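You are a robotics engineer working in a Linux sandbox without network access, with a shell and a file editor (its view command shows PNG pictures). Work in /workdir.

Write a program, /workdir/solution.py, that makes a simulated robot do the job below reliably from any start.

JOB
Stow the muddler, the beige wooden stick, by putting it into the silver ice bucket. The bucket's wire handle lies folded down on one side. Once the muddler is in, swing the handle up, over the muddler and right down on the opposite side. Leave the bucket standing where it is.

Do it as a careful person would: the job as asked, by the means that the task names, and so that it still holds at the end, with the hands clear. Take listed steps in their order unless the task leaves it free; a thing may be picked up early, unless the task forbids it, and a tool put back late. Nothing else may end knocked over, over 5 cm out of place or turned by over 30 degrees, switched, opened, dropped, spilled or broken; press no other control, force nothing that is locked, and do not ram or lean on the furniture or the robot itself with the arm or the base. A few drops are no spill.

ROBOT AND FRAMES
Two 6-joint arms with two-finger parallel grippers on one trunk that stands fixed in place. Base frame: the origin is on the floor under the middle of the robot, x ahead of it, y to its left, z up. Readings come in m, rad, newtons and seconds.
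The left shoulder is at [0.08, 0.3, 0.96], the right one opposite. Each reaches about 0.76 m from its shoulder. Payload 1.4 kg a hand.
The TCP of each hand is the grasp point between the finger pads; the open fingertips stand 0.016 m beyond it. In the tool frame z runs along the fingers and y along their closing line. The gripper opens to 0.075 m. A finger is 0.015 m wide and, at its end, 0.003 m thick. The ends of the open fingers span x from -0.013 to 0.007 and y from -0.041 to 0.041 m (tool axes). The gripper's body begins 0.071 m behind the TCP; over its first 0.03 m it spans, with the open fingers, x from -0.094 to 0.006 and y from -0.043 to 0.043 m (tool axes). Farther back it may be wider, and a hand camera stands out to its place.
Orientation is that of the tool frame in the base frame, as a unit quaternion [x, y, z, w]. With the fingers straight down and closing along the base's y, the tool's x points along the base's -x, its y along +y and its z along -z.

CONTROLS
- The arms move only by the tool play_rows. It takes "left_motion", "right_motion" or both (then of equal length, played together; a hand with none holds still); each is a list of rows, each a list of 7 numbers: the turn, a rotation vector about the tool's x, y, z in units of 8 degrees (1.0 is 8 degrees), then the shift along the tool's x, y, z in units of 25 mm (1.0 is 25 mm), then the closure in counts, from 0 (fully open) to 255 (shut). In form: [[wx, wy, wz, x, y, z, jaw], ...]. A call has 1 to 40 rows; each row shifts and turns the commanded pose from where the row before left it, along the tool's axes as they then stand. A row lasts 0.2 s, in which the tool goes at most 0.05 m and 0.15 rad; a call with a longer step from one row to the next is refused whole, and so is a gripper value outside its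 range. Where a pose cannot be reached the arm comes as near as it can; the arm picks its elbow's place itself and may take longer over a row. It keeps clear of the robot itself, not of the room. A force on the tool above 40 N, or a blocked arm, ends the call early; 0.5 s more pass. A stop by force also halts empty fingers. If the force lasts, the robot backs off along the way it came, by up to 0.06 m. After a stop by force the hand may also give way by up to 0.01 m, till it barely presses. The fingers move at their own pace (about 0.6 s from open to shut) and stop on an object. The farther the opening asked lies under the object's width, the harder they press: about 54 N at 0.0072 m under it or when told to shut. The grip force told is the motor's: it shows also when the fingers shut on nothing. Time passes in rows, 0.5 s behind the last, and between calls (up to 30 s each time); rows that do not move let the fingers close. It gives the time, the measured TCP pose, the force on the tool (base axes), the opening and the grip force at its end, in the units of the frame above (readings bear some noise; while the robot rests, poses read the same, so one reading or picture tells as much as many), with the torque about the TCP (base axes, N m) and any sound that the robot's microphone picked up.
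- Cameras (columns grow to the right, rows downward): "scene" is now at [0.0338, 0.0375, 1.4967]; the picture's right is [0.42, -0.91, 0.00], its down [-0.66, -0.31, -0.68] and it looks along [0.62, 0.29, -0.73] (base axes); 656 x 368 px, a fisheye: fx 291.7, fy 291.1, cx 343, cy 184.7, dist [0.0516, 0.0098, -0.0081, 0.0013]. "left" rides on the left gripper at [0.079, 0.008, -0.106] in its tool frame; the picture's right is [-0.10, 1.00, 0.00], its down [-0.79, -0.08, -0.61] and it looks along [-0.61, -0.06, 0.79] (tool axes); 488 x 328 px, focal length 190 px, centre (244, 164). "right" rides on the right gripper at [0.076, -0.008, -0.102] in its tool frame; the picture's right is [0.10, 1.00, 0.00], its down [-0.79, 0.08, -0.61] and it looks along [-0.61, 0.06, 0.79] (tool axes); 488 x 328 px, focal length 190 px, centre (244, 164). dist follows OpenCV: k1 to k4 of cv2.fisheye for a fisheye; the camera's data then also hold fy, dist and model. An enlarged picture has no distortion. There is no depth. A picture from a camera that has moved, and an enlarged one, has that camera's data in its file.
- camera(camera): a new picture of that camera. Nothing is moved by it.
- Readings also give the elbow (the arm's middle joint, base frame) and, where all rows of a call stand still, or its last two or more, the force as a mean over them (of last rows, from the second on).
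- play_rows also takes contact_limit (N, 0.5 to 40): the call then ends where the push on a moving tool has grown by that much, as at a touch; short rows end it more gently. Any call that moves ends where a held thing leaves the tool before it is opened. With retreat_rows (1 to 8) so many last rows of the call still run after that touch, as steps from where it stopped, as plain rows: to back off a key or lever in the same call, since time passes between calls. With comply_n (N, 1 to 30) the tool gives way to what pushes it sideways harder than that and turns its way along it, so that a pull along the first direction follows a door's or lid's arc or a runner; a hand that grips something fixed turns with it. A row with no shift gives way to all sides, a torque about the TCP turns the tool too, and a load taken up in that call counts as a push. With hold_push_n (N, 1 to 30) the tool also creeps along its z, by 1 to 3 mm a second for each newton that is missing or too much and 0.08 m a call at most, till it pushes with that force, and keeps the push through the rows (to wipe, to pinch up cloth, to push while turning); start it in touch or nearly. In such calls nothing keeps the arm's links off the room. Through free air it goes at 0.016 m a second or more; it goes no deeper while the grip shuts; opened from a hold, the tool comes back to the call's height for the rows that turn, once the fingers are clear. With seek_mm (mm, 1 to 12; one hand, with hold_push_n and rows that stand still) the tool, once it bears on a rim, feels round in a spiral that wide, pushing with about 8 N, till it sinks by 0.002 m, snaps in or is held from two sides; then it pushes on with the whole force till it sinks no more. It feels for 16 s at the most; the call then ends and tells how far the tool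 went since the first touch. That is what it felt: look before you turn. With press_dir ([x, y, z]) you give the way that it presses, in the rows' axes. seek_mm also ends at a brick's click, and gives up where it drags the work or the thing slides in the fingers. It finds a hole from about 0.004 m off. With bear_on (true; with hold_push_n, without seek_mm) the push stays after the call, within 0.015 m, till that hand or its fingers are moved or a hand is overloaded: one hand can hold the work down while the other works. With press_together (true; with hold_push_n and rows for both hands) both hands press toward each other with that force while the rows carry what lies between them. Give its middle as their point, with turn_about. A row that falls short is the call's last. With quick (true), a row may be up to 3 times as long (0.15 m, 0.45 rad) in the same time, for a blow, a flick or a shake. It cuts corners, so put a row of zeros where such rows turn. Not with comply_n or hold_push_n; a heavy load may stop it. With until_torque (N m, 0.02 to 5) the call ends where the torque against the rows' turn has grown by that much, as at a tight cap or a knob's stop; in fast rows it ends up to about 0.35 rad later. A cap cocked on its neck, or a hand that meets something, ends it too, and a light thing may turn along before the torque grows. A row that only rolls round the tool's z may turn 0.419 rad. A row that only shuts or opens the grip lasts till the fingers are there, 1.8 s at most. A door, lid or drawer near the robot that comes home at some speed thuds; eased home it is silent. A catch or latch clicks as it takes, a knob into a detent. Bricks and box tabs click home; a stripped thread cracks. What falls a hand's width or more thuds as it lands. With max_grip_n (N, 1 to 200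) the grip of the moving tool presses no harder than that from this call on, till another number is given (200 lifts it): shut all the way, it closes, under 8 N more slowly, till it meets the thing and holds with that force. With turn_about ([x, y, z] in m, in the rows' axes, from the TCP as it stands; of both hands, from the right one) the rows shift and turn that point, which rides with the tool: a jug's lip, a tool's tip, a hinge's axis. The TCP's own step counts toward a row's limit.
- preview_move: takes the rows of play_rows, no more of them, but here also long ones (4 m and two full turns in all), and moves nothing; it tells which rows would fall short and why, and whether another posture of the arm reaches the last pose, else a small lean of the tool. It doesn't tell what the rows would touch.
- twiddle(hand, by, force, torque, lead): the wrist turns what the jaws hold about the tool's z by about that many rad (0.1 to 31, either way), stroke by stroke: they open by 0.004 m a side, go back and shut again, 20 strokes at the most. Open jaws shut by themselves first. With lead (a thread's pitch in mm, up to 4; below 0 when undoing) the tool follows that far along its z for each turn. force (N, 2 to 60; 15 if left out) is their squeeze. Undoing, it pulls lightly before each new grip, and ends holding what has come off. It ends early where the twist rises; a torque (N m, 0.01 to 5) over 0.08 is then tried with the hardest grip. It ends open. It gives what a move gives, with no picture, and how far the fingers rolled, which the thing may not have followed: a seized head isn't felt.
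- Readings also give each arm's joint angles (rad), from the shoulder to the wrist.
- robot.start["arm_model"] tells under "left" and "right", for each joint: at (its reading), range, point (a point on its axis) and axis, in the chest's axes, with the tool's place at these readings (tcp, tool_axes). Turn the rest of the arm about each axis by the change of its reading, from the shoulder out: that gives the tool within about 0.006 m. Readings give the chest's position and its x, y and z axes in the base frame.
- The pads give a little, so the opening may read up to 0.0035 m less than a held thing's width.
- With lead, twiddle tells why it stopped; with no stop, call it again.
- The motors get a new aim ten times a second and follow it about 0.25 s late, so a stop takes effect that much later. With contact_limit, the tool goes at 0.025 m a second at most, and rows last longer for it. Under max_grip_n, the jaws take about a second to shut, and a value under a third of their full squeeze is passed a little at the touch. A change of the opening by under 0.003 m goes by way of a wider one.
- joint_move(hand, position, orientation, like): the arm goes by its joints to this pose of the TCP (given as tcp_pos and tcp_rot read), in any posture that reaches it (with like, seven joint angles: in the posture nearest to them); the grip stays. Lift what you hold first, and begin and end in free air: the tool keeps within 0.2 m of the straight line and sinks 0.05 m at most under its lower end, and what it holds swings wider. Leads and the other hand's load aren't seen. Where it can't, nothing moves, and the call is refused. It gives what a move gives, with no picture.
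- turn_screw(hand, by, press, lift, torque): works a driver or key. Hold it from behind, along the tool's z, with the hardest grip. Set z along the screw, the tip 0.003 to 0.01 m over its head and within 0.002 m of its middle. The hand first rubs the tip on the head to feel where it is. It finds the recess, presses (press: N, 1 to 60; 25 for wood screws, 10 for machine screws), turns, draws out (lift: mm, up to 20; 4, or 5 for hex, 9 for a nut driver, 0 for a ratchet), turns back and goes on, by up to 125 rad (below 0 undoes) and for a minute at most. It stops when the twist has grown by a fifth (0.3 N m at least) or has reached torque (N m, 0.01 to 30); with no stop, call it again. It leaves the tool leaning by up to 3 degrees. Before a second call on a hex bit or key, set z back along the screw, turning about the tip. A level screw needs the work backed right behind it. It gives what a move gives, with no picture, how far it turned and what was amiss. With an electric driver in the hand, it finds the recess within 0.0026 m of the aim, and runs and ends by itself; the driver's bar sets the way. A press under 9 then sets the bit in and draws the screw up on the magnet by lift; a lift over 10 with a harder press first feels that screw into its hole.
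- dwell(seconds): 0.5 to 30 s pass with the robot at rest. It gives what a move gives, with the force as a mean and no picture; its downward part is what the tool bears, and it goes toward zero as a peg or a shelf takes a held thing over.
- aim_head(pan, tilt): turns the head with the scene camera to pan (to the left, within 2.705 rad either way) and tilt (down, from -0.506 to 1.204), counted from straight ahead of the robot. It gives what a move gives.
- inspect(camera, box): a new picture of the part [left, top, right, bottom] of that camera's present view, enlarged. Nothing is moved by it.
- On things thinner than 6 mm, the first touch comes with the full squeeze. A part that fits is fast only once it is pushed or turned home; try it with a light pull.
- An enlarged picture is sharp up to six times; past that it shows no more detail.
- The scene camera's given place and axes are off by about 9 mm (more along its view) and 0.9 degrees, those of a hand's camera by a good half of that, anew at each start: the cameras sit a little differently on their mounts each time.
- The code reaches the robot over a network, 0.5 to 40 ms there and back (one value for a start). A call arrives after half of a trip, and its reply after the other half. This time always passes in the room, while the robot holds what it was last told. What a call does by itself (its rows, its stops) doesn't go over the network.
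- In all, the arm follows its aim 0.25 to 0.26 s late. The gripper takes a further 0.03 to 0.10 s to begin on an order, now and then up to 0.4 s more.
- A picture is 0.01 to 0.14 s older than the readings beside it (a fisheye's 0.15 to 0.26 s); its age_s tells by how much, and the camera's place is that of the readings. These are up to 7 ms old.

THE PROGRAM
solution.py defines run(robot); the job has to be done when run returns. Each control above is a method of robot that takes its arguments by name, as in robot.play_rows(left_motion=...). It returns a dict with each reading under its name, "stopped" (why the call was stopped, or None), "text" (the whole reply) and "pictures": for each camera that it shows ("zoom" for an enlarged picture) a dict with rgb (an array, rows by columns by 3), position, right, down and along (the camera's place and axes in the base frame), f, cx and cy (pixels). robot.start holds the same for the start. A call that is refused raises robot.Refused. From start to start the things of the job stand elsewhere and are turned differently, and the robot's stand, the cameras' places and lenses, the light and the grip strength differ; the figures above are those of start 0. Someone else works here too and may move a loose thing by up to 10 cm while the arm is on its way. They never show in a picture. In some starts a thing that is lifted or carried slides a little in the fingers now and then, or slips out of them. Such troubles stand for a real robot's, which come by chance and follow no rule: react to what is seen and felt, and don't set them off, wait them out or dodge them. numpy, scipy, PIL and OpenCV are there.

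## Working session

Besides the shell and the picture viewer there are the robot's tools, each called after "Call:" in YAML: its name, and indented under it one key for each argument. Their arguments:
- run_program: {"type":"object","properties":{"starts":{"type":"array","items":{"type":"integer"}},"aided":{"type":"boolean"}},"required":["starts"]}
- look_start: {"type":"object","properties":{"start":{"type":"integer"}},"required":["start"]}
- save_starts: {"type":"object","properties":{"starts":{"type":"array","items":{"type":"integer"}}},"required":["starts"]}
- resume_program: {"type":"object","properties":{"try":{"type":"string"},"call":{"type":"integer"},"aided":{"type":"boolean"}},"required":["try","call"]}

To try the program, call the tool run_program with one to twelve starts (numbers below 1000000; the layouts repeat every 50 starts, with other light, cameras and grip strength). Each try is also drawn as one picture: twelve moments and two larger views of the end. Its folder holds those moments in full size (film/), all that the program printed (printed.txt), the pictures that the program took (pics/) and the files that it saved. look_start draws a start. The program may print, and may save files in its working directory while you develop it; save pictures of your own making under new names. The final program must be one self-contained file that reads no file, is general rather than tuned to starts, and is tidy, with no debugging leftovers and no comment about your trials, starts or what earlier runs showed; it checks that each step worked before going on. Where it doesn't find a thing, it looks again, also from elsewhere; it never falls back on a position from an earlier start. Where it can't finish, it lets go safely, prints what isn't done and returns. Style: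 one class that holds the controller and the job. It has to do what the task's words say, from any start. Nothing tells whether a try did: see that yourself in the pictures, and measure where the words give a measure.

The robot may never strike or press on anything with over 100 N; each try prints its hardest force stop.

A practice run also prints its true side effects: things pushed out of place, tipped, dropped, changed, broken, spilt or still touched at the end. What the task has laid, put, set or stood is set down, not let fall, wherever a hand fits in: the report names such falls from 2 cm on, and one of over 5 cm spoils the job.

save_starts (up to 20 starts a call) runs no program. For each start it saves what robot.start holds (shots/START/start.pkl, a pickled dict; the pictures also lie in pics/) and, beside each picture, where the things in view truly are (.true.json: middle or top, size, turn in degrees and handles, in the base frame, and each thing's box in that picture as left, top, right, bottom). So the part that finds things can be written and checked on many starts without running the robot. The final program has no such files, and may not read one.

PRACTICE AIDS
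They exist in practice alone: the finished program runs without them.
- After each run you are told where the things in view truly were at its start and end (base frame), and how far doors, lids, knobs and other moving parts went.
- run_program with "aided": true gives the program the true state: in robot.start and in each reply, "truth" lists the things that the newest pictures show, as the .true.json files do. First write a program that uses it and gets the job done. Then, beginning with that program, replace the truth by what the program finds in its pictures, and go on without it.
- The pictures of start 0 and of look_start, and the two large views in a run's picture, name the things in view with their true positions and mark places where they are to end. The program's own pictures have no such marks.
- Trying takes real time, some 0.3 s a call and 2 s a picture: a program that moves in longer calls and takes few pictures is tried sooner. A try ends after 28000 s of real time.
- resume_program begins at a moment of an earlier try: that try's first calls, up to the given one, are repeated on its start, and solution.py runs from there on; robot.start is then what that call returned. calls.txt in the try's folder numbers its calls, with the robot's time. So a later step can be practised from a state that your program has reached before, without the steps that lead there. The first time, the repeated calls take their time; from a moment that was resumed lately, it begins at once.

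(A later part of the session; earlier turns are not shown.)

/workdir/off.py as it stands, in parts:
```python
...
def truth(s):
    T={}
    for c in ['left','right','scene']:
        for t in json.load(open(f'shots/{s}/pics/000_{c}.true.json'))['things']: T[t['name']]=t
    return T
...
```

```bash
cd /workdir && cat src/b_ctl.py
```

```text
class MuddlerJob:
    """Controls the two arms and does the job."""

    def __init__(self, robot):
        self.robot, self.reading = robot, robot.start
        self.sent, self.aim, self.lead = {}, {}, {}
        for hand in SIDE:
            self.rebase(hand)
        self.gap = {hand: OPEN for hand in SIDE}
        self.held = {}                                  # hand: the muddler in its tool axes
        self.lens_shift = {hand: np.zeros(3) for hand in SIDE}
        self.white = {}
        # What is learnt from looks at the bucket: each arm's joint reading errors, and the bucket's place.
        self.state = np.zeros(14)
        self.spread = np.diag(np.r_[BIAS_SPREAD, BIAS_SPREAD, 0, 0]**2)
        self.bias = {"left": self.state[:6], "right": self.state[6:12]}
        self.looked_from = {}
        self.side = None                                # azimuth at which the handle lies folded
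        self.stowed = None                              # the muddler in the bucket
        self.random = np.random.default_rng(0)

    # ---------------------------------------------------------------------------------- state

    @property
    def bucket(self):
        """The middle of the handle's hinge."""
        return np.r_[self.state[12:], HINGE]

    def read_pose(self, hand):
        turn = Rotation.from_quat(self.reading[hand + "_tcp_rot"])
        return np.array(self.reading[hand + "_tcp_pos"]), turn.as_matrix()

    def joints(self, hand):
        return inverse(hand, *self.read_pose(hand)) + self.bias[hand]

    def pose(self, hand):
        return forward(hand, self.joints(hand))[:2]

    def holding(self, hand):
        return 0.011 < self.reading[hand + "_finger_gap"] < 0.034

    def held_stick(self, hand):
        (position, axes), (middle, axis) = self.pose(hand), self.held[hand]
        return position + axes @ middle, axes @ axis

    def note_hold(self, hand, stick):
        position, axes = self.pose(hand)
        self.held[hand] = (stick[0] - position) @ axes, stick[1] @ axes

    # ---------------------------------------------------------------------- reach and clearance

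    def margin(self, hand, joints):
        """How far the joints are from the ends of their ranges."""
        joints = joints - self.bias[hand]
        return np.minimum(joints - LOW, HIGH - joints).min(-1)

    def off_things(self, points, folded=True):
        """Distance from the bucket's wall and folded handle, the muddler in it, the trunk and the glassware."""
        radius, height = norm((points - self.bucket)[..., :2]), points[..., 2] - HINGE
        up = np.clip(height, BASE, RIM_TOP - 0.003)
        distances = [np.hypot(radius - BASE_RADIUS - WALL_SLOPE * (up - BASE), height - up) - 0.004,
                     np.maximum(0.765 - points[..., 0], points[..., 2] - 0.92), points[..., 0] - 0.16]
        if folded:
            distances.append(np.hypot(radius - WIRE_RADIUS + 0.004, height + 0.002) - 0.006)
        if self.stowed is not None:
            distances.append(nearest(points, stick_points(self.stowed)) - 0.015)
        return np.min(distances, 0)

    def body(self, hand, joints, gap, hold=None):
        """Points of the hand, what it holds and the forearm, and the thickness around each."""
        position, axes, (elbow, pitch, yaw) = forward(hand, joints)
        local = hand_points(gap)
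        thickness = np.clip((TIP - local[:, 2]) * 0.1, 0, 0.008)
        if hold is not None:
            local, thickness = np.vstack([local, stick_points(hold)]), np.r_[thickness, [0.014] * 11]
        arm = np.stack([yaw] + [pitch + (elbow - pitch) * share for share in (0, 0.2, 0.4)], -2)
        return np.concatenate([carried(position, axes, local), arm], -2), np.r_[thickness, [0.045] * 4]

    def room(self, hand, joints):
        """Clearance of a travelling arm from everything, the counter and the other arm included."""
        points, thickness = self.body(hand, joints, self.reading[hand + "_finger_gap"], self.held.get(hand))
        other = OTHER[hand]
        others, bulk = self.body(other, self.joints(other), self.reading[other + "_finger_gap"], self.held.get(other))
        distance = np.minimum(self.off_things(points), points[..., 2] - COUNTER - 0.015)
        for group in (bulk < 0.02, bulk >= 0.02):
            distance = np.minimum(distance, nearest(points, others[group]) - bulk[group].max())
        return (distance - thickness).min(-1)

    # --------------------------------------------------------------------------------- motion

    def rebase(self, hand):
        """Takes the measured pose for the commanded one, as the robot does after a stop."""
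        self.sent[hand] = self.read_pose(hand)
        self.aim[hand], self.lead[hand] = inverse(hand, *self.sent[hand]), np.zeros(6)

    def play(self, hand, rows, **options):
        self.reading = self.robot.play_rows(**{hand + "_motion": rows}, **options)
        stopped = self.reading["stopped"]
        if stopped or "out of reach" in self.reading["text"]:
            self.rebase(hand)
        for holder in list(self.held):
            if not self.holding(holder):
                del self.held[holder]
                raise RuntimeError("the muddler slipped out of the fingers")
        if stopped:
            raise RuntimeError(f"the {hand} arm was stopped: {stopped}")

    def grip(self, hand, gap, force=200):
        self.gap[hand] = gap
        self.play(hand, [[0.0] * 6 + [255 * (1 - gap / OPEN)]] * (6 if gap == 0 else 2), max_grip_n=force)

    def follow(self, hand, path, speed=1.0, gaps=None):
        """Goes smoothly through a list of joints, leading each joint by what its friction holds back."""
        path = np.vstack([self.aim[hand], np.clip(path - self.bias[hand], LOW, HIGH)])
        gaps = np.full(len(path), self.gap[hand]) if gaps is None else np.r_[self.gap[hand], gaps]
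        position, axes, _ = forward(hand, path)
        turn = Rotation.from_matrix(np.swapaxes(axes[:-1], 1, 2) @ axes[1:]).magnitude()
        swing = np.abs(np.diff(path, axis=0)).max(1)
        times = np.max([norm(np.diff(position, axis=0)) / 0.15, turn / 0.45, swing / 0.45], 0)
        times = np.r_[0, np.cumsum(times + 1e-6)] / speed
        share = np.linspace(0, 1, int(1.5 * times[-1] / 0.2) + 4)[1:]
        moments = share**2 * (3 - 2 * share) * times[-1]
        steps = np.stack([np.interp(moments, times, column) for column in (*path.T, gaps)], 1)
        rows, anchor = [], path[0].copy()
        for *joints, gap in steps:
            moved = np.abs(joints - anchor) > 0.0015
            self.lead[hand] = np.where(moved, np.sign(joints - anchor) * LAG, self.lead[hand])
            anchor = np.where(moved, joints, anchor)
            if abs(gap - self.gap[hand]) >= 0.004:
                self.gap[hand] = float(gap)
            (old, old_axes), new = self.sent[hand], forward(hand, joints + self.lead[hand])[:2]
            turn = Rotation.from_matrix(old_axes.T @ new[1]).as_rotvec() / np.radians(8)
            rows.append([*turn.tolist(), *((new[0] - old) @ old_axes / 0.025).tolist(),
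                         255 * (1 - self.gap[hand] / OPEN)])
            self.sent[hand] = new
        self.aim[hand] = path[-1]
        for first in range(0, len(rows), 40):
            self.play(hand, rows[first:first + 40])
            if "out of reach" in self.reading["text"]:
                raise RuntimeError(f"the {hand} arm fell short")

    def line(self, hand, start, end):
        """Joints along the straight way between two poses."""
        share = np.linspace(0, 1, 13)[1:, None]
        turn = Rotation.from_matrix(start[1].T @ end[1]).as_rotvec()
        axes = start[1] @ Rotation.from_rotvec(share * turn).as_matrix()
        return inverse(hand, start[0] + share * (end[0] - start[0]), axes)

    def slide(self, hand, position, axes=None, speed=0.4, gap=None):
        """Moves the tool in a straight line, changing the opening on the way if one is given."""
        start = forward(hand, self.aim[hand] + self.bias[hand])[:2]
        path = self.line(hand, start, (position, start[1] if axes is None else axes))
        if self.margin(hand, path).min() < -0.1:
            raise RuntimeError(f"the {hand} arm cannot reach")
        self.follow(hand, path, speed, None if gap is None else np.linspace(self.gap[hand], gap, 13)[1:])

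    def travel(self, hand, goal, speed=1.0):
        """Goes to the goal joints on a curve that keeps clear of things, a load over the counter."""
        start, share = self.aim[hand] + self.bias[hand], np.linspace(0, 1, 25)[:, None]
        straight, bend, scatter = start + share * (goal - start), np.zeros((2, 6)), 0.5
        bulges = np.hstack([share * (1 - share)**2, share**2 * (1 - share)]) * 6.75
        needed = min(0.008, self.room(hand, np.array([start, goal])).min() - 0.003)
        for turn in range(14):
            trials = bend + self.random.normal(0, scatter, (40, 2, 6)) * np.linspace(0, 1, 40)[:, None, None]
            paths = straight + bulges @ (trials if turn else trials[:1])
            room, margin = self.room(hand, paths), self.margin(hand, paths)
            cost = norm(np.diff(paths, axis=1)).sum(1) + (np.maximum(0.03 - room, 0)**2).sum(1) * 1000
            cost += np.maximum(0.05 - margin, 0).sum(1) * 10
            if hand in self.held:
                position, axes, _ = forward(hand, paths)
                cost += np.maximum(0.56 - (position + axes @ self.held[hand][0])[..., 0], 0).sum(1) * 2
            best = cost.argmin()
            bend, scatter = trials[best], max(scatter * 0.8, 0.12)
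            clear = room[best].min() >= needed and margin[best, 1:-1].min() > -0.02
            if clear and (turn >= 6 or turn == 0 and room[0].min() > 0.03 and hand not in self.held):
                return self.follow(hand, paths[best, 1:], speed)
        raise RuntimeError(f"no free way for the {hand} arm")

    def park(self, hand, further=0.0):
        """Goes where the arm hides nothing of the work and its fingertips show against the counter."""
        axes = pointing(np.array(0.0), np.radians(70), np.array(0.0))
        self.travel(hand, inverse(hand, np.array([0.44, (0.43 + further) * SIDE[hand], 1.0]), axes))

    # --------------------------------------------------------------------------------- seeing

    def look(self, camera, box=None):
        """A picture, or an enlarged part; a hand's comes with its true place and a mask of the gripper."""
        if box is None:
            picture = dict(self.robot.camera(camera=camera)["pictures"][camera])
        else:
            picture = dict(self.robot.inspect(camera=camera, box=[int(edge) for edge in box])["pictures"]["zoom"])
        if camera not in self.white:
            self.white[camera] = white_point(picture)
        picture["white"] = self.white[camera]
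        if camera in SIDE:
            (read, read_axes), (position, axes) = self.read_pose(camera), self.pose(camera)
            picture["position"] = position + axes @ ((picture["position"] - read) @ read_axes + self.lens_shift[camera])
            for name in ("right", "down", "along"):
                picture[name] = axes @ (picture[name] @ read_axes)
            mask, pad = np.zeros(picture["rgb"].shape[:2], np.uint8), [0, self.reading[camera + "_finger_gap"] / 2, 0]
            palm = np.array([[0.007, y, z] for y in (0, 0.05) for z in (-0.056, -0.085)] + [[-0.094, 0, -0.06]])
            for part in (FINGER_END + pad, FINGER_ROOT + pad, palm):
                for side in (-1, 1):
                    outline = project(picture, carried(position, axes, part * [1, side, 1]))
                    cv2.fillConvexPoly(mask, cv2.convexHull(np.round(outline).astype(np.int32)), 1)
            picture["gripper"] = ndimage.binary_dilation(mask, iterations=3)
        return picture

    def look_closer(self, overview, point, radius):
        """An enlarged scene picture around a point."""
        pixel, size = project(overview, point), overview["rgb"].shape[1::-1]
        half = radius * overview["f"] / norm(point - overview["position"])
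        return self.look("scene", [*np.maximum(pixel - half, 0), *np.minimum(pixel + half, size)])

    def overviews(self):
        """Scene pictures, each with the head turned another way."""
        for pan, tilt in ((0.0, 0.85), (-0.4, 0.8), (0.4, 0.8), (0.0, 1.1)):
            self.reading = self.robot.aim_head(pan=pan, tilt=tilt)
            yield self.look("scene")

    def calibrate_lens(self, hand):
        """Finds where the hand camera sits by looking at its own fingertips."""
        for further in (0.0, -0.06, 0.05):
            self.park(hand, further)
            self.look(hand)
            picture = self.look(hand, [164, 100, 324, 208])
            del picture["gripper"]
            shift = fingertip_shift(picture, *self.pose(hand), self.reading[hand + "_finger_gap"])
            if shift is not None:
                self.lens_shift[hand] = shift
                return

    def find_bucket(self):
        """Finds the bucket with the head camera; gives the handle's side and how well the wire shows there."""
        x, y = combinations(np.arange(0.4, 0.82, 0.006), np.arange(-0.3, 0.42, 0.006))
        for overview in self.overviews():
            centre = likeliest_bucket(overview, np.stack([x, y, np.full(len(x), HINGE)], 1))
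            picture = self.look_closer(overview, centre - 0.05 * UP, 0.165)
            change, _, share = fit_bucket(picture, centre, np.diag([0.015**2] * 6), centre)
            if share < 0.5:
                continue
            centre = centre + change[:3]
            if norm(centre[:2] - self.state[12:]) > 0.035:
                self.state[12:] = centre[:2]
                self.spread[12:] = self.spread[:, 12:] = 0
                self.spread[12:, 12:] = 0.012**2 * np.eye(2)
            evidence = wire_evidence(picture, centre, Rotation.from_rotvec(change[3:]).as_matrix())
            azimuths = degrees(0, 358, 2)
            inside = np.clip(np.cos(azimuths[:, None] - azimuths) * 15 + 0.5, -1, 1)
            agreement = inside @ evidence / np.abs(evidence).sum()
            best = agreement > agreement.max() - 0.01
            return np.angle(np.exp(1j * azimuths[best]).sum()), agreement.max()
        raise RuntimeError("the ice bucket is not to be seen")

    def sight_bucket(self, hand):
        """Looks at the bucket with a hand camera and corrects its place and that arm's joint errors."""
        picture, joints, own = self.look(hand), self.joints(hand), slice(0, 6) if hand == "left" else slice(6, 12)
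        travelled = np.abs(joints - self.looked_from.get(hand, joints))
        self.spread[own, own] += np.diag(0.001**2 + 0.005**2 * travelled)
        position, axes, _ = forward(hand, joints)
        moved, moved_axes, _ = forward(hand, joints + 1e-5 * np.eye(6))
        turns = Rotation.from_matrix(moved_axes @ axes.T).as_rotvec()
        effect = np.zeros((6, 14))
        effect[:, own] = -np.hstack([moved - position + np.cross(turns, self.bucket - position), turns]).T / 1e-5
        effect[:2, 12:] = np.eye(2)
        for width, needed in ((0, 0.6), (0.03, 0.7), (0.12, 0.85)):
            offsets = combinations(*(np.arange(-extent, extent + 1e-6, 0.005) for extent in (width, width, min(width, 0.02))))
            start = likeliest_bucket(picture, self.bucket + np.stack(offsets, 1))
            prior = self.spread.copy()
            if norm((start - self.bucket)[:2]) > 0.01 + 3 * np.sqrt(np.trace(effect[:2] @ prior @ effect[:2].T)):
                prior[12:, 12:] += 0.05**2 * np.eye(2)
                needed = 0.85
            spread = effect @ prior @ effect.T + np.diag([0.001**2] * 3 + [0.007**2] * 3)
            change, left, share = fit_bucket(picture, self.bucket, spread, start, self.side)
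            if share > needed:
                gain = prior @ effect.T @ np.linalg.inv(spread)
                self.state += gain @ change
                self.spread = prior - gain @ (spread - left) @ gain.T
                self.looked_from[hand] = joints
                return True
        return False

    def viewpoints(self, hand):
        """Postures in which the hand camera looks down at the bucket's opening."""
        *turns, distance = combinations(degrees(-90, 90, 10), degrees(10, 80, 10), degrees(-180, 170, 10), [0.2, 0.25, 0.3])
        axes = pointing(*turns)
        sight = axes @ [-0.26, 0, 0.97]
        joints = inverse(hand, self.bucket - axes @ LENS - sight * distance[:, None], axes)
        joints = joints[(self.margin(hand, joints) > 0.12) & (sight[:, 2] < -0.45)]
        return joints[self.room(hand, joints) > 0.03]

    def survey(self, hand, looks):
        """Looks at the bucket in postures that differ as much as they can."""
        done = [self.joints(hand)]
        for _ in range(looks + 2):
            joints = self.viewpoints(hand)
            apart = nearest(joints, np.array(done))
            done.append(joints[apart.argmin() if len(done) == 1 else apart.argmax()])
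            self.travel(hand, done[-1])
            looks -= self.sight_bucket(hand)
            if looks == 0:
                return
        raise RuntimeError(f"the {hand} hand's camera does not find the bucket")

    def find_muddler(self):
        """The muddler on the counter, by the head camera; None if it isn't there."""
        for overview in self.overviews():
            for middle, axis in lying_sticks(overview)[:2]:
                if norm((middle - self.bucket)[:2]) < 0.06:
                    continue
                picture = self.look_closer(overview, middle, 0.16)
                fits = [fit_stick(picture, (middle, way * axis), (0.012, 0.2, 0.03), 0.03) for way in (1, -1)]
                (middle, axis), share = max(fits, key=lambda fit: fit[1])
                if share > 0.5:
                    return np.r_[middle[:2], COUNTER + 0.013], unit(axis * [1, 1, 0])
        return None

    def sight_stick(self, hand, stick, spread, reach):
        """The muddler as a hand camera sees it, if it is near the guess; else None."""
        stick, share = fit_stick(self.look(hand), stick, spread, reach)
        return stick if share > 0.5 else None

    def check_hold(self, hand):
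        """Sees how the muddler now lies in the fingers."""
        stick = self.sight_stick(hand, self.held_stick(hand), (0.006, 0.12, 0.12), 0.035)
        if stick is not None:
            self.note_hold(hand, stick)
```

```bash
cd /workdir && cat src/c_job.py; cat src/d_dbg.py
```

```text
    # ------------------------------------------------------------------------ taking the muddler

    def plan_pick(self, hand, stick):
        """The most upright grasp of the lying muddler that leaves one end free for the other hand."""
        slants = np.r_[degrees(35, 105, 5), degrees(-105, -35, 5)]
        choices = combinations([1, -1], np.arange(-0.08, 0.001, 0.02), slants, degrees(-50, 50, 5))
        _, station, slant, tilt = choices
        position, axes, rising = pick_pose(stick, *choices)
        joints = np.stack([inverse(hand, position + rising * height, axes) for height in (0, 0.05)], 1)
        margin = self.margin(hand, joints).min(1)
        able = np.flatnonzero(margin > 0.06)
        points, thickness = self.body(hand, joints[able], PICK_GAP)
        room = (self.off_things(points) - thickness).min((1, 2))
        height = (points[:, 0, thickness > 0.006, 2] - thickness[thickness > 0.006]).min(1) - COUNTER
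        cost = (tilt / 0.35)**2 + ((station + 0.02) / 0.05)**2 + (np.abs(slant) - 1.3)**2
        cost = cost[able] + 0.1 / margin[able] + np.exp((0.015 - room) / 0.006) + np.exp((0.012 - height) / 0.005)
        cost[(room < 0.005) | (height < 0.006)] = np.inf
        if not np.isfinite(cost).any():
            return np.inf, None
        return cost.min(), [choice[able[cost.argmin()]] for choice in choices]

    def sight_lying(self, hand, stick):
        """The lying muddler as a hand camera sees it, if it is near the guess; else None."""
        picture = self.look(hand)
        fits = [fit_stick(picture, (stick[0], way * stick[1]), (0.015, 0.1, 0.015), 0.04) for way in (1, -1)]
        (middle, axis), share = max(fits, key=lambda fit: fit[1])
        return (middle, unit(axis * [1, 1, 0])) if share > 0.6 and abs(middle[2] - COUNTER - 0.013) < 0.02 else None

    def pick(self, hand, stick):
        """Lifts the muddler from the counter, looking at it on the way down in case it is moved."""
        for _ in range(3):
            plan = self.plan_pick(hand, stick)[1]
            if plan is None:
                raise RuntimeError("the muddler lies out of reach")
            self.grip(hand, PICK_GAP)
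            for height in (0.05, 0.028, 0.0):
                position, axes, rising = pick_pose(stick, *plan)
                if height == 0.05:
                    self.travel(hand, inverse(hand, position + rising * height, axes))
                else:
                    self.slide(hand, position + rising * height, axes, 0.3)
                expected, stick = stick, self.sight_lying(hand, stick)
                if stick is None or norm(stick_points(stick) - stick_points(expected)).max() > 0.008 + 0.3 * height:
                    break
            else:
                self.slide(hand, position + axes[:, 1] * ((stick[0] - position) @ axes[:, 1]), speed=0.1, gap=0.028)
                self.grip(hand, 0)
                if self.holding(hand):
                    self.note_hold(hand, stick)
                    self.slide(hand, self.pose(hand)[0] + 0.05 * UP, speed=0.3)
                    self.check_hold(hand)
                    return
                self.grip(hand, PICK_GAP)
            self.slide(hand, position + rising * 0.05)
            if stick is None:
                break
        raise RuntimeError("the muddler could not be picked up")

    def plan_handover(self, giver, slant):
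        """Joints for the giver, and the end and spin at which the other hand takes the muddler."""
        taker, (middle, axis) = OTHER[giver], self.held[giver]
        joints = self.random.uniform([-1, -0.6, 0.6, -1.35, -1.35, -1.9], [1, 1.4, 2.6, 1.35, 1.35, 1.9], (400000, 6))
        position, axes, _ = forward(giver, joints)
        centres = position + axes @ middle
        near = np.all((centres > [0.5, -0.3, 0.9]) & (centres < [0.7, 0.3, 1.16]), 1)
        joints, position, axes, centres = (np.repeat(part[near], 6, 0) for part in (joints, position, axes, centres))
        end, spin = self.random.choice([1, -1], len(joints)), self.random.uniform(-np.pi, np.pi, len(joints))
        taking, taking_axes = end_pose((centres, axes @ axis), end, slant, spin)
        giving = np.stack([joints, inverse(giver, position - 0.045 * axes[..., 2], axes)], 1)
        taking = np.stack([inverse(taker, taking - back * taking_axes[..., 2], taking_axes) for back in (0, 0.05)], 1)
        margin = np.minimum(self.margin(giver, giving).min(1), self.margin(taker, taking).min(1))
        able = np.flatnonzero(margin > 0.12)[:3000]
        first, thickness = self.body(giver, giving[able, 0], PICK_GAP)
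        second = self.body(taker, taking[able, 0], PICK_GAP)[0]
        apart = (nearest(first, second) - thickness).min(1) - 0.008
        room = np.inf
        for hand, poses, hold in ((giver, giving, self.held[giver]), (taker, taking, None)):
            points, thickness = self.body(hand, poses[able], PICK_GAP, hold)
            room = np.minimum(room, (np.minimum(self.off_things(points), points[..., 2] - COUNTER) - thickness).min((1, 2)))
        cost = 0.3 / margin[able] + np.exp((0.025 - apart) / 0.008) + np.exp((0.025 - room) / 0.008)
        cost += (centres[able, 2] - COUNTER) / 0.1 + np.maximum(0.58 - centres[able, 0], 0) / 0.04
        if len(able) == 0 or cost.min() > 20:
            raise RuntimeError("no way to pass the muddler from hand to hand")
        best = able[cost.argmin()]
        return joints[best], end[best], spin[best]

    def hand_over(self, giver, slant):
        """Passes the muddler to the other hand, which takes it by one end."""
        taker = OTHER[giver]
        goal, end, spin = self.plan_handover(giver, slant)
        self.travel(giver, goal, 0.7)
        self.check_hold(giver)
        stick = self.held_stick(giver)
        self.grip(taker, PICK_GAP)
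        for back in (0.05, 0.02, 0.0):
            position, axes = end_pose(stick, end, slant, spin)
            if back == 0.05:
                self.travel(taker, inverse(taker, position - back * axes[:, 2], axes))
            else:
                self.slide(taker, position - back * axes[:, 2], axes, 0.3)
            stick = self.sight_stick(taker, stick, (0.005, 0.04, 0.04), 0.03) or stick
        self.grip(taker, 0)
        if not self.holding(taker):
            raise RuntimeError(f"the {taker} hand missed the muddler")
        self.note_hold(taker, stick)
        del self.held[giver]
        self.grip(giver, PICK_GAP)
        position, axes = self.pose(giver)
        self.slide(giver, position - 0.045 * axes[:, 2])
        self.park(giver)
        self.check_hold(taker)

    # ----------------------------------------------------------------------------- putting it in

    def plan_entry(self, hand, hold):
        """The cost of the best way to lean the muddler in, with its azimuth, spin and first lean."""
        choices = [choice[:, None] for choice in combinations(self.side + degrees(0, 300, 60), degrees(0, 355, 5),
                                                              degrees(35, 55, 10), degrees(22, 36, 2))]
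        position, axes = entry_pose(hold, np.linspace(0, 1, 9), *choices)
        joints = inverse(hand, self.bucket + position, axes)
        leaving = inverse(hand, self.bucket + position[:, -1] - 0.04 * axes[:, -1, :, 2], axes[:, -1])
        joints = np.concatenate([joints, leaving[:, None]], 1)
        margin = self.margin(hand, joints).min(1)
        able = np.flatnonzero(margin > 0.04)
        points, thickness = self.body(hand, joints[able, -4:], PICK_GAP)
        room = (self.off_things(points) - thickness).min((1, 2), initial=1)
        cost = 0.15 / margin[able] + np.exp((0.015 - room) / 0.006) + choices[2][able, 0] - 4 * choices[3][able, 0]
        if len(able) == 0:
            return np.inf, None
        return cost.min(), [choice[able[cost.argmin()], 0] for choice in choices]

    def best_slant(self, hand):
        """How the muddler should point from the fingers, so that it can be put in."""
        def cost(slant):
            axis = np.array([np.sin(slant), 0, np.cos(slant)])
            return self.plan_entry(hand, (axis * (LENGTH / 2 - END_HOLD), axis))[0]
        slants = degrees(10, 40, 5)
        costs = np.array([cost(slant) for slant in slants])
        return slants[1 + np.argmin(costs[:-2] + costs[1:-1] + costs[2:])]

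    def put_in(self, hand):
        """Leans the held muddler into the bucket, sets its foot down and lets go."""
        def path(*shares):
            position, axes = entry_pose(self.held[hand], np.linspace(*shares, 8), *plan)
            return inverse(hand, self.bucket + position, axes)

        for _ in range(4):
            cost, plan = self.plan_entry(hand, self.held[hand])
            if cost > 20:
                raise RuntimeError("no way to lean the muddler into the bucket")
            self.travel(hand, path(0, 0)[0], 0.7)
            bucket, axis = self.bucket, self.held[hand][1]
            self.check_hold(hand)
            self.sight_bucket(hand)
            if norm(self.bucket - bucket) < 0.015 and norm(self.held[hand][1] - axis) < 0.1:
                break
        self.follow(hand, path(0, 0.35), 0.4)
        self.check_hold(hand)
        self.sight_bucket(hand)
        self.follow(hand, path(0.35, 0.8), 0.3)
        self.sight_bucket(hand)
        self.follow(hand, path(0.8, 1), 0.15)
        del self.held[hand]
        self.grip(hand, self.reading[hand + "_finger_gap"] + 0.006)
        self.grip(hand, PICK_GAP)
        position, axes = self.pose(hand)
        self.slide(hand, position - 0.04 * axes[:, 2])

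    def look_inside(self, hand):
        """Looks down into the bucket, from up to three places, and tells whether the muddler is there."""
        self.grip(hand, OPEN)
        joints = self.viewpoints(hand)
        position, axes, _ = forward(hand, joints)
        steepness = unit(position + axes @ LENS - self.bucket)[:, 2]
        cost = norm(joints - self.joints(hand)) - 20 * np.minimum(steepness, 0.96)
        for _ in range(3):
            goal = joints[cost.argmin()]
            cost += 3 * (norm(joints - goal) < 0.8)
            self.travel(hand, goal)
            self.sight_bucket(hand)
            picture = self.look(hand)
            opening = np.zeros(picture["gripper"].shape, np.uint8)
            rim = project(picture, self.bucket + RIM_TOP * UP + 0.082 * level(degrees(0, 350, 10)))
            cv2.fillConvexPoly(opening, cv2.convexHull(np.round(rim).astype(np.int32)), 1)
            if np.sum((wood_patches(picture)[0] > 0) & (opening > 0) & ~picture["gripper"]) > 150:
                return True
        return False

    # -------------------------------------------------------------------------------- the handle

    def swing_course(self, hand, along, flip):
        """The cheapest run of rolls and skews through the swing, for one hand and hold; None if there is none."""
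        roll, skew = combinations(degrees(-140, 60, 10), degrees(-60, 60, 12))
        near = (np.abs(roll[:, None] - roll) < 0.36) & (np.abs(skew[:, None] - skew) < 0.22)
        costs, courses, before, best = None, None, None, (np.inf, None)
        for tilt in SWING:
            position, axes = handle_pose(self.side, along, flip, tilt, roll, skew)
            joints = inverse(hand, self.bucket + position, axes)
            margin = self.margin(hand, joints)
            if tilt in SWING[[0, -1]]:
                margin = np.minimum(margin, self.margin(hand, inverse(hand, self.bucket + position - 0.03 * axes[..., 2], axes)))
            able = margin > 0.08
            if tilt > 0.7:
                able &= (roll > -0.2) & (roll < 0.9) & (np.abs(skew) < 0.85)
            if costs is not None:
                able &= near[:, before[0]].any(1)
            able = np.flatnonzero(able)
            points, thickness = self.body(hand, joints[able], max(handle_gap(tilt), 0.012))
            room = self.off_things(points, folded=False) - thickness
            wire = self.bucket + wire_points(self.side, min(tilt, FOLDED), degrees(-90, 90, 6))[0]
            room = np.minimum(room, np.where(thickness > 0.004, nearest(points, wire) - thickness - 0.004, 1)).min(1)
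            cost = np.where(room > 0, 0.03 / margin[able] + 0.3 * np.exp(-np.maximum(room, 0) / 0.004), np.inf)
            if tilt > 1.2:
                cost += 0.5 * ((skew[able] / 0.5)**2 + ((roll[able] - 0.35) / 0.7)**2)
            course = able[:, None]
            if costs is not None and len(able):
                steps = nearest(joints[able][:, None], before[1][:, None, None]).T[0]**2
                totals = np.where(near[np.ix_(able, before[0])] & (steps < 0.35), costs + 2 * steps, np.inf)
                cost, course = cost + totals.min(1), np.hstack([courses[totals.argmin(1)], course])
            open_ = np.isfinite(cost)
            if not open_.any():
                break
            costs, courses, before = cost[open_], course[open_], (able[open_], joints[able[open_]])
            if tilt < -0.5:
                total = costs.min() + 14 * (tilt - SWING[-1]) + 6 * (1 / np.cos(along) - 1)
                course = courses[costs.argmin()]
                best = min(best, (total, (hand, along, flip, SWING[:len(course)], roll[course], skew[course])),
                           key=lambda entry: entry[0])
        return best

    def swing(self):
        """Raises the handle on a fingertip, then carries it over and down in a light pinch."""
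        plans = [self.swing_course(hand, along, flip) for hand in SIDE for along in degrees(-45, 45, 15) for flip in (1, -1)]
        plan = min(plans, key=lambda entry: entry[0])[1]
        if plan is None:
            raise RuntimeError("the handle is out of reach")
        hand, along, flip, tilts, rolls, skews = plan

        def poses(first, last):
            tilt = np.linspace(first, last, 30)
            roll, skew = (np.interp(-tilt, -tilts, ndimage.gaussian_filter1d(turns, 0.6)) for turns in (rolls, skews))
            position, axes = handle_pose(self.side, along, flip, tilt, roll, skew)
            return self.bucket + position, axes

        self.park(OTHER[hand])
        self.grip(hand, float(handle_gap(tilts[0])))
        for back, up in ((0.04, 0.05), (0.03, 0.0), (0.012, 0.0)):
            position, axes = (part[0] for part in poses(tilts[0], tilts[0]))
            position = position - back * unit(axes[:, 2] * [1, 1, 0]) + up * UP
            if up:
                self.travel(hand, inverse(hand, position, axes))
            else:
                self.slide(hand, position, axes, 0.3)
            self.sight_bucket(hand)
        self.slide(hand, *(part[0] for part in poses(tilts[0], tilts[0])), 0.2)
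        self.follow(hand, inverse(hand, *poses(tilts[0], PINCH_AT + 0.01)), 0.2,
                    handle_gap(np.linspace(tilts[0], PINCH_AT + 0.01, 30)))
        self.grip(hand, 0, 2)
        self.follow(hand, inverse(hand, *poses(PINCH_AT, tilts[-1])), 0.4)
        self.grip(hand, 0.012)
        position, axes = self.pose(hand)
        self.slide(hand, position - 0.03 * axes[:, 2], speed=0.2)

    # ----------------------------------------------------------------------------------- the job

    def draw_back(self):
        """Parks the hands that hold nothing."""
        for hand in SIDE:
            if hand not in self.held:
                self.grip(hand, max(self.reading[hand + "_finger_gap"] + 0.006, 0.012) if self.gap[hand] == 0 else self.gap[hand])
                self.park(hand)

    def get_bearings(self):
        for hand in SIDE:
            self.calibrate_lens(hand)
        self.side = self.find_bucket()[0]
        for hand in SIDE:
            self.survey(hand, 3)
            self.park(hand)

    def stow(self):
        """Takes the muddler, from wherever it now is, and puts it in the bucket."""
        if not self.held:
            self.draw_back()
            stick = self.find_muddler()
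            if stick is None:
                if self.look_inside("left"):
                    return
                raise RuntimeError("the muddler is not to be seen")
            self.pick(min(SIDE, key=lambda hand: self.plan_pick(hand, stick)[0] + 6 * (hand == "left")), stick)
        for _ in range(3):
            (hand,) = self.held
            if self.plan_entry(hand, self.held[hand])[0] < 8:
                break
            self.hand_over(hand, self.best_slant(OTHER[hand]))
        (hand,) = self.held
        self.put_in(hand)
        if not self.look_inside(hand):
            raise RuntimeError("the muddler is not seen in the bucket")

    def fold_over(self):
        """Swings the handle until it lies on the other side."""
        self.swing()
        self.draw_back()
        side, agreement = self.find_bucket()
        if agreement < 0.6 or np.cos(side - self.side) > -0.8:
            raise RuntimeError("the handle does not lie on the other side")

    def attempt(self, step, tries):
        for remaining in reversed(range(tries)):
            try:
                return step()
            except (RuntimeError, self.robot.Refused):
                if remaining == 0:
                    raise
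                for hand in SIDE:
                    self.rebase(hand)
                self.draw_back()

    def run(self):
        self.attempt(self.get_bearings, 2)
        self.attempt(self.stow, 6)
        self.attempt(self.fold_over, 4)


def run(robot):
    MuddlerJob(robot).run()


# ---- debugging wrapper
import time, traceback, pickle, functools
np.set_printoptions(precision=4, suppress=True, linewidth=220)
_log = open("log.txt", "w")
_depth = [0]
def L(*a):
    print("  " * _depth[0], *a, file=_log, flush=True)
def fmt(v):
    if isinstance(v, (tuple, list)): return "(" + ", ".join(fmt(x) for x in v) + ")"
    if isinstance(v, dict): return "{..}"
    if isinstance(v, (float, np.floating)): return "%.4f" % v
    if isinstance(v, np.ndarray) and v.size > 20: return "arr%s" % (v.shape,)
    return str(v)
class Spy:
    def __init__(s, robot):
        s.r, s.start, s.Refused, s.n, s.truth, s.pics = robot, robot.start, robot.Refused, 0, {}, 0
        s.note(robot.start)
    def note(s, r):
        for t in r.get("truth", []) or []: s.truth[t["name"]] = t
    def __getattr__(s, name):
        def call(**k):
            r = getattr(s.r, name)(**k); s.n += 1; s.note(r)
            if r.get("stopped") or "out of reach" in r["text"] or "sound" in r["text"].lower(): L("!!", s.n, name, r.get("stopped"), [l for l in r["text"].split("\n") if "reach" in l or "sound" in l.lower()])
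            return r
        return call
def true_stick(job):
    t = job.robot.truth.get("muddler")
    return t and (t["centre"], t["yaw"], t["tilt"])
def wrap(name, extra=None, head=False):
    f = getattr(MuddlerJob, name)
    def g(self, *a, **k):
        if head: L(">", name, fmt(a), "call", self.robot.n, "t", self.reading["t"]); _depth[0] += 1
        t0 = time.process_time()
        try: r = f(self, *a, **k)
        except Exception as e:
            if name in ("stow", "fold_over", "get_bearings", "draw_back"): L("EXC", name, repr(e), traceback.extract_tb(e.__traceback__)[-1].lineno)
            raise
        finally:
            if head: _depth[0] -= 1
        L("<" if head else "-", name, "#%d" % self.robot.n, fmt(r) if r is not None or not head else "", extra(self, *a, **k) if extra else "", "%.1fs" % (time.process_time() - t0))
        return r
    setattr(MuddlerJob, name, g)
def binfo(s, *a):
    t, h = s.robot.truth.get("ice bucket"), s.robot.truth.get("ice bucket handle")
    return "B %s true %s side %s bias %s" % (s.bucket[:2], t and (t["centre"], (t["yaw"] + 90) % 360 - 180, t["tilt"], h and h["now"]), s.side is not None and round(np.degrees(s.side)), np.degrees(s.bias[a[0]]).round(1) if a else "")
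_fs, _fb = fit_stick, fit_bucket
shares = []
records, JOB = [], []
def rec(kind, a, r):
    p = dict(a[0]); rgb = p.pop("rgb")
    if not (records and records[-1]["n"] == JOB[0].robot.n): png = cv2.imencode(".png", np.ascontiguousarray(rgb))[1]
    else: png = records[-1]["png"]
    if "gripper" in p: p["gripper"] = np.packbits(p["gripper"])
    j = JOB[0]
    records.append(dict(kind=kind, n=j.robot.n, pic=p, png=png, args=a[1:], out=r, truth=dict(j.robot.truth), state=j.state.copy(), lens=dict(j.lens_shift), reading={k: v for k, v in j.reading.items() if k not in ("pictures", "truth", "arm_model")}))
def fit_stick(*a):
    r = _fs(*a); shares.append(round(r[1], 2)); rec("stick", a, r); return r
def fit_bucket(*a):
    r = _fb(*a); shares.append(round(float(r[2]), 2)); rec("bucket", a, r); return r
def sh():
    r = list(shares); shares.clear(); return r
for n in ("pick", "hand_over", "put_in", "swing", "stow", "fold_over", "get_bearings", "draw_back", "survey", "look_inside"): wrap(n, head=True)
wrap("calibrate_lens", lambda s, h: s.lens_shift[h])
wrap("find_bucket", lambda s, *a: (binfo(s), sh())); wrap("sight_bucket", lambda s, h: (binfo(s, h), sh()))
for n in ("find_muddler", "sight_lying", "sight_stick"): wrap(n, lambda s, *a: ("true", true_stick(s), sh()))
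wrap("check_hold", lambda s, h: fmt(s.held.get(h)))
for n in ("plan_pick", "plan_handover", "plan_entry", "best_slant"): wrap(n)
wrap("grip", lambda s, h, *a: (h, a, s.reading[h + "_finger_gap"], s.reading[h + "_gripper_force"], "F", s.reading[h + "_force"]))
_sc = MuddlerJob.swing_course
def sc(s, *a):
    r = _sc(s, *a)
    if r[1] is not None and r[0] < sc.best: sc.best = r[0]; L("course %.1f" % r[0], r[1][0], np.degrees(r[1][1]).round(), r[1][2], np.degrees(r[1][3][-1]).round(), np.degrees(r[1][4]).round().astype(int), np.degrees(r[1][5]).round().astype(int))
    return r
sc.best = np.inf
MuddlerJob.swing_course = sc
_follow = MuddlerJob.follow
def follow(s, hand, path, *a, **k):
    before = inverse(hand, *s.read_pose(hand))
    _follow(s, hand, path, *a, **k)
    MOVES.append(dict(hand=hand, speed=a[0] if a else 1, before=before, aim=s.aim[hand].copy(), lead=s.lead[hand].copy(), read=inverse(hand, *s.read_pose(hand)), n=s.robot.n))
    want = forward(hand, s.aim[hand] + s.bias[hand])[0]
    if IN and s.robot.start.get("truth"):
        s.robot.camera(camera=hand); t, h = s.robot.truth["ice bucket"], s.robot.truth["ice bucket handle"]; L("  TRUE", t["centre"], t["yaw"], t["tilt"], h["now"])
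    L(". follow", hand, "#%d" % s.robot.n, want.round(3), "err", ((s.pose(hand)[0] - want) * 1000).round(1), "F", s.reading[hand + "_force"], "gap", s.reading[hand + "_finger_gap"])
MuddlerJob.follow = follow
IN, MOVES = [], []
_swing = MuddlerJob.swing
def swing(s, *a):
    IN.append(1); sc.best = np.inf
    try: return _swing(s, *a)
    finally: IN.clear()
MuddlerJob.swing = swing
def run(robot):
    job = MuddlerJob(Spy(robot))
    JOB.append(job)
    try: job.run()
    except Exception: L(traceback.format_exc()); print(traceback.format_exc().split(chr(10))[-2])
    pickle.dump(MOVES, open("moves.pkl", "wb"))
    pickle.dump(records, open("rec.pkl", "wb"))
    L("END t", job.reading["t"], "calls", job.robot.n)
```

```bash
cd /workdir && cat off.py brief.py rec.py; ls runs | tail -20; ls runs/019*/ | head -30; ls shots | head -50; ls shots/3
```

```text
from job import *
import pickle,json,time,sys
np.set_printoptions(precision=3,suppress=True,linewidth=200)
def truth(s):
    T={}
    for c in ['left','right','scene']:
        for t in json.load(open(f'shots/{s}/pics/000_{c}.true.json'))['things']: T[t['name']]=t
    return T
class R: pass
def mk(s):
    r=R(); r.start=pickle.load(open(f'shots/{s}/start.pkl','rb')); j=MuddlerJob(r); T=truth(s); b=T['ice bucket']; m=T['muddler']
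    j.state[12:]=b['centre'][:2]; j.side=np.radians(b['yaw']-90)
    return j,(np.r_[m['centre'][:2],0.833],level(np.radians(m['yaw']+180.)))
if __name__=='__main__':
  for s in map(int,sys.argv[1:]):
    j,stick=mk(s); t=time.time()
    c,p=j.plan_pick('right',stick); pos,ax,_=pick_pose(stick,*p); j.held['right']=((stick[0]-pos)@ax*[1,0,1],stick[1]@ax)
    t1=time.time(); sl=j.best_slant('left'); a=np.array([np.sin(sl),0,np.cos(sl)]); ce,pe=j.plan_entry('left',(a*0.08,a)); t2=time.time()
    try: g,e,sp=j.plan_handover('right',sl); h=(forward('right',g)[0],e==p[0])
    except RuntimeError as x: h=x
    t3=time.time()
    plans=[j.swing_course(hand,al,fl) for hand in SIDE for al in degrees(-45,45,15) for fl in (1,-1)]; c2,pl=min(plans,key=lambda e:e[0])
    print(s,j.bucket[:2],'pick %.1f'%c,p[0],'%.2f'%p[1],np.degrees(p[2:]),'slant %.0f %.1f'%(np.degrees(sl),ce),np.degrees(pe)%360,h,'swing %.1f'%c2,pl and (pl[0],round(np.degrees(pl[1])),pl[2],round(np.degrees(pl[3][-1]))),np.diff([t,t1,t2,t3,time.time()]).round(1))
import sys,glob,re
for d in sorted(glob.glob('runs/%s_start*'%sys.argv[1]),key=lambda x:int(x.split('start')[1])):
    T=open(d+'/log.txt').read().split('\n'); print('==',d[5:],[l for l in T if 'END' in l])
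    for l in T:
        if re.search('EXC|!!|Error|sight_bucket #\d+ False|sight_\w+ #\d+ None',l): print('  ',l.strip()[:170])
    c=[l for l in T if 'course' in l]
    if c and len(sys.argv)>2:
        print('  ',c[-1].strip()[:40],re.findall(r'side (-?\d+)',[l for l in T if 'side' in l][-1]))
        tr=[re.sub(r', 0.91\d\]','',l.split('TRUE')[1]).replace('[','').replace('0.','').replace('.0','').replace(',','') for l in T if 'TRUE' in l]; print('  ','|'.join(t for i,t in enumerate(tr) if i==0 or i>2))
from job import *
import pickle,glob,sys
from PIL import Image,ImageDraw
np.set_printoptions(precision=4,suppress=True,linewidth=200)
def load(d):
    R=pickle.load(open(d+'/rec.pkl','rb'))
    for r in R:
        p=r['pic']; p['rgb']=cv2.imdecode(r['png'],1)
        if 'gripper' in p: h,w=p['rgb'].shape[:2]; p['gripper']=np.unpackbits(p['gripper'])[:h*w].reshape(h,w).astype(bool)
        r['dir']=d
    return R
def draw(r,out=None):
    p=r['pic']; im=p['rgb'].copy(); out=out or r['out']
    def put(pts,c):
        for u in project(p,pts):
            if np.all(np.abs(u)<3000): cv2.circle(im,tuple(u.astype(int)),1,c,-1)
    if r['kind']=='stick':
        lab=wood_patches(p)[0]>0; e=lab&~ndimage.binary_erosion(lab); im[e]=(0,255,0)
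        put(stick_points(r['args'][0]),(0,0,255)); put(stick_points(out[0]),(255,0,0))
    else:
        c=r['args'][0]+out[0][:3]; T=Rotation.from_rotvec(out[0][3:]).as_matrix(); eye=(p['position']-c)@T
        put(c+rim_outline(eye,60)[0]@T.T,(255,0,0)); put(c+wall_outline(eye)[0]@T.T,(0,255,0))
    if 'gripper' in p: g=p['gripper']; im[g&~ndimage.binary_erosion(g)]=(0,255,255)
    cv2.putText(im,'%s #%d %.2f'%(r['dir'].split('/')[-1],r['n'],out[-1]),(3,14),0,0.5,(255,0,255),1)
    return im
def sheet(ims,cols,w=488,name='o.png'):
    ims=[cv2.resize(i,(w,int(i.shape[0]*w/i.shape[1])),interpolation=cv2.INTER_AREA) for i in ims]; h=max(i.shape[0] for i in ims)
    W=np.zeros((h*((len(ims)+cols-1)//cols),w*cols,3),np.uint8)
    for k,i in enumerate(ims): W[k//cols*h:k//cols*h+i.shape[0],k%cols*w:k%cols*w+w]=i
    Image.fromarray(W).save(name)
if __name__=='__main__':
    ims=[]
    for a in sys.argv[1:]:
        d,ns=a.split(':'); R=load('runs/'+d)
        for n in ns.split(','): ims.append(draw(max([r for r in R if r['n']==int(n)],key=lambda r:r['out'][-1])))
    sheet(ims,3)
013_start3
013_start31
013_start7
014_start1
014_start25
014_start7
015_start0
015_start1
016_start0
016_start1
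017_start0
017_start1
018_start0
018_start1
019_start2
019_start3
019_start4
019_start5
019_start6
019_start7
runs/019_start2/:
calls.txt
film
film.png
log.txt
pics
printed.txt
rec.pkl
solution.py

runs/019_start3/:
calls.txt
film
film.png
log.txt
pics
printed.txt
rec.pkl
solution.py

runs/019_start4/:
calls.txt
film
film.png
log.txt
pics
printed.txt
rec.pkl
solution.py

0
1
10
11
12
13
14
15
16
17
18
19
2
20
21
22
23
24
25
26
27
28
29
3
30
31
32
33
34
35
36
37
38
39
4
5
6
7
8
9
pics
start.pkl
```

```bash
cd /workdir && python3 -W ignore brief.py 019 1 | head -120; nproc; free -g
```

```text
== 019_start2 [' END t 259.6 calls 125']
   !! 40 play_rows stopped in row 14 (right hand): the held thing left the tool; the commanded pose is now the measured one []
   EXC stow RuntimeError('the muddler slipped out of the fingers') 583
   course 2.8 left 15.0 -1 -68.0 [  40   40 ['77']
    495 022 169 0 93| 495 022 169 0 93| 495 022 169 0 93| 495 018 169 0 55.9| 494 016 165 0 -65.7| 493 016 165 0 -93
== 019_start3 [' END t 268.0 calls 123']
   - sight_lying #34 None ('true', ([0.646, -0.245, 0.834], 133.0, 36), [0.0, 0.0]) 0.1s
   EXC stow RuntimeError('the muddler could not be picked up') 864
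   course 3.8 left -15.0 1 -68.0 [  30   30 ['-122']
    585 082 -31 0 93| 585 082 -31 0 93| 585 082 -31 0 93| 585 082 -31 0 53.2| 587 083 -32 0 -65.6| 587 083 -32 0 -93
== 019_start4 [' END t 246.6 calls 104']
   course 1.8 left 0.0 1 -68.0 [  40   40   ['-178']
    57 088 -90 0 93| 57 088 -90 0 93| 57 088 -90 0 93| 575 088 -90 0 55.5| 574 088 -90 0 -65.7| 576 088 -89 0 -93
== 019_start5 [' END t 278.0 calls 113']
   course 1.9 left 0.0 1 -68.0 [  40   40   ['179']
    572 001 -87 0 93| 572 001 -87 0 93| 572 001 -87 0 93| 575 001 -88 0 54.6| 58 0 -94 0 -61.3| 581 0 -94 0 -93
== 019_start6 [' END t 255.3 calls 109']
   course 2.4 left -15.0 1 -68.0 [  30   30 ['-132']
    578 186 -41 0 93| 578 186 -41 0 93| 578 186 -41 0 93| 583 189 -41 0 56.3| 583 189 -41 0 -64.4| 584 191 -41 0 -93
== 019_start7 [' END t 302.8 calls 126']
   - sight_lying #38 None ('true', ([0.599, -0.281, 0.832], -160.0, 108), [0.0, 0.0]) 0.0s
   EXC stow RuntimeError('the muddler could not be picked up') 864
   course 2.1 left 0.0 -1 -68.0 [  30   30  ['116']
    579 -057 -156 0 93| 579 -057 -156 0 93| 579 -057 -156 0 93| 582 -063 -156 0 58.8| 581 -063 -155 0 -59.3| 581 -063 -155 0 -93
2
               total        used        free      shared  buff/cache   available
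Mem:               3           0           3           0           0           3
Swap:              0           0           0
```

```bash
cd /workdir && ls runs/019_start2/pics | head -20; head -20 runs/019_start2/calls.txt | cut -c1-150; python3 - <<'E'
from off import *
for s in range(40):
    T=truth(s); print(s, {k:np.round(v['centre'],3).tolist() for k,v in T.items() if 'centre' in v and k in('ice bucket','muddler','jigger')}, [k for k in T if k not in ('ice bucket','muddler','jigger')] if s==0 else '')
E
```

```text
000_left.json
000_left.png
000_right.json
000_right.png
000_scene.json
000_scene.png
002_left.json
002_left.png
003_zoom.json
003_zoom.png
006_right.json
006_right.png
007_zoom.json
007_zoom.png
009_scene.json
009_scene.png
010_zoom.json
010_zoom.png
013_left.json
013_left.png
1 3.0 s play_rows
2 3.0 s camera
3 3.1 s inspect
4 5.8 s play_rows
5 5.8 s camera
6 5.9 s inspect
7 7.2 s aim_head
8 7.2 s camera
9 7.5 s inspect
10 12.8 s play_rows
11 12.8 s camera
12 21.7 s play_rows
13 21.7 s camera
14 30.2 s play_rows
15 30.2 s camera
16 38.4 s play_rows
17 43.8 s play_rows
18 43.8 s camera
19 51.6 s play_rows
20 51.6 s camera
0 {'muddler': [0.555, -0.191, 0.834], 'ice bucket': [0.579, 0.13, 0.915], 'jigger': [0.78, -0.285, 0.864]} ['ice bucket handle', 'top tool unit drawer', 'garnish dish', 'tumbler', 'shot glass', 'bar spoon']
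1 {'muddler': [0.594, -0.121, 0.834], 'ice bucket': [0.605, 0.106, 0.915], 'jigger': [0.78, -0.285, 0.864]} 
2 {'muddler': [0.56, -0.212, 0.834], 'ice bucket': [0.495, 0.022, 0.915], 'jigger': [0.68, -0.285, 0.864]} 
3 {'muddler': [0.612, -0.294, 0.834], 'ice bucket': [0.585, 0.082, 0.915], 'jigger': [0.78, -0.285, 0.864]} 
4 {'muddler': [0.553, -0.268, 0.834], 'ice bucket': [0.57, 0.088, 0.915], 'jigger': [0.78, -0.235, 0.864]} 
5 {'muddler': [0.569, -0.284, 0.834], 'ice bucket': [0.572, 0.001, 0.915], 'jigger': [0.78, -0.335, 0.864]} 
6 {'muddler': [0.561, -0.221, 0.834], 'ice bucket': [0.578, 0.186, 0.915], 'jigger': [0.78, -0.285, 0.864]} 
7 {'muddler': [0.634, -0.367, 0.834], 'ice bucket': [0.579, -0.057, 0.915], 'jigger': [0.78, -0.335, 0.864]} 
8 {'muddler': [0.581, -0.199, 0.834], 'ice bucket': [0.606, 0.161, 0.915], 'jigger': [0.83, -0.235, 0.864]} 
9 {'muddler': [0.559, -0.264, 0.834], 'ice bucket': [0.584, 0.076, 0.915], 'jigger': [0.78, -0.235, 0.864]} 
10 {'muddler': [0.589, -0.2, 0.834], 'ice bucket': [0.581, 0.099, 0.915], 'jigger': [0.78, -0.335, 0.864]} 
11 {'muddler': [0.689, -0.199, 0.834], 'ice bucket': [0.588, 0.141, 0.915], 'jigger': [0.78, -0.285, 0.864]} 
12 {'muddler': [0.602, -0.274, 0.834], 'ice bucket': [0.613, 0.081, 0.915], 'jigger': [0.78, -0.285, 0.864]} 
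13 {'muddler': [0.693, -0.204, 0.834], 'ice bucket': [0.615, 0.057, 0.915], 'jigger': [0.83, -0.285, 0.864]} 
14 {'muddler': [0.676, -0.216, 0.834], 'ice bucket': [0.615, 0.03, 0.915], 'jigger': [0.83, -0.335, 0.864]} 
15 {'muddler': [0.668, -0.171, 0.834], 'ice bucket': [0.607, 0.146, 0.915], 'jigger': [0.83, -0.235, 0.864]} 
16 {'muddler': [0.565, -0.074, 0.834], 'ice bucket': [0.591, 0.211, 0.915], 'jigger': [0.78, -0.235, 0.864]} 
17 {'muddler': [0.625, -0.199, 0.834], 'ice bucket': [0.617, 0.126, 0.915], 'jigger': [0.83, -0.335, 0.864]} 
18 {'muddler': [0.623, -0.181, 0.834], 'ice bucket': [0.606, 0.082, 0.915], 'jigger': [0.78, -0.285, 0.864]} 
19 {'muddler': [0.551, -0.026, 0.834], 'ice bucket': [0.579, 0.211, 0.915], 'jigger': [0.78, -0.235, 0.864]} 
20 {'muddler': [0.695, -0.165, 0.834], 'ice bucket': [0.602, 0.144, 0.915], 'jigger': [0.83, -0.235, 0.864]} 
21 {'muddler': [0.661, -0.119, 0.834], 'ice bucket': [0.563, 0.196, 0.915], 'jigger': [0.78, -0.185, 0.864]} 
22 {'muddler': [0.609, -0.303, 0.834], 'ice bucket': [0.606, -0.015, 0.915], 'jigger': [0.78, -0.285, 0.864]} 
23 {'muddler': [0.608, -0.225, 0.834], 'ice bucket': [0.616, 0.048, 0.915], 'jigger': [0.83, -0.235, 0.864]} 
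24 {'muddler': [0.622, -0.088, 0.834], 'ice bucket': [0.568, 0.146, 0.915], 'jigger': [0.78, -0.285, 0.864]} 
25 {'muddler': [0.669, -0.195, 0.834], 'ice bucket': [0.639, 0.148, 0.915], 'jigger': [0.83, -0.285, 0.864]} 
26 {'muddler': [0.679, -0.241, 0.834], 'ice bucket': [0.635, 0.019, 0.915], 'jigger': [0.83, -0.335, 0.864]} 
27 {'muddler': [0.605, -0.303, 0.834], 'ice bucket': [0.622, 0.015, 0.915], 'jigger': [0.83, -0.285, 0.864]} 
28 {'muddler': [0.553, -0.093, 0.833], 'ice bucket': [0.607, 0.062, 0.915], 'jigger': [0.78, -0.285, 0.864]} 
29 {'muddler': [0.663, -0.137, 0.834], 'ice bucket': [0.593, 0.101, 0.915], 'jigger': [0.78, -0.285, 0.864]} 
30 {'muddler': [0.632, -0.047, 0.834], 'ice bucket': [0.622, 0.208, 0.915], 'jigger': [0.83, -0.285, 0.864]} 
31 {'muddler': [0.732, -0.173, 0.834], 'ice bucket': [0.652, 0.087, 0.915], 'jigger': [0.83, -0.335, 0.864]} 
32 {'muddler': [0.648, -0.114, 0.834], 'ice bucket': [0.599, 0.17, 0.915], 'jigger': [0.78, -0.285, 0.864]} 
33 {'muddler': [0.548, -0.145, 0.834], 'ice bucket': [0.574, 0.167, 0.915], 'jigger': [0.78, -0.235, 0.864]} 
34 {'muddler': [0.674, -0.011, 0.834], 'ice bucket': [0.64, 0.205, 0.915], 'jigger': [0.83, -0.235, 0.864]} 
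35 {'muddler': [0.688, -0.207, 0.834], 'ice bucket': [0.626, 0.175, 0.915], 'jigger': [0.83, -0.285, 0.864]} 
36 {'muddler': [0.582, -0.158, 0.834], 'ice bucket': [0.598, 0.142, 0.915], 'jigger': [0.78, -0.285, 0.864]} 
37 {'muddler': [0.535, -0.288, 0.834], 'ice bucket': [0.574, 0.076, 0.915]} 
38 {'muddler': [0.598, -0.166, 0.834], 'ice bucket': [0.596, 0.124, 0.915], 'jigger': [0.78, -0.285, 0.864]} 
39 {'muddler': [0.668, -0.23, 0.834], 'ice bucket': [0.555, 0.083, 0.915], 'jigger': [0.78, -0.285, 0.864]} 
```

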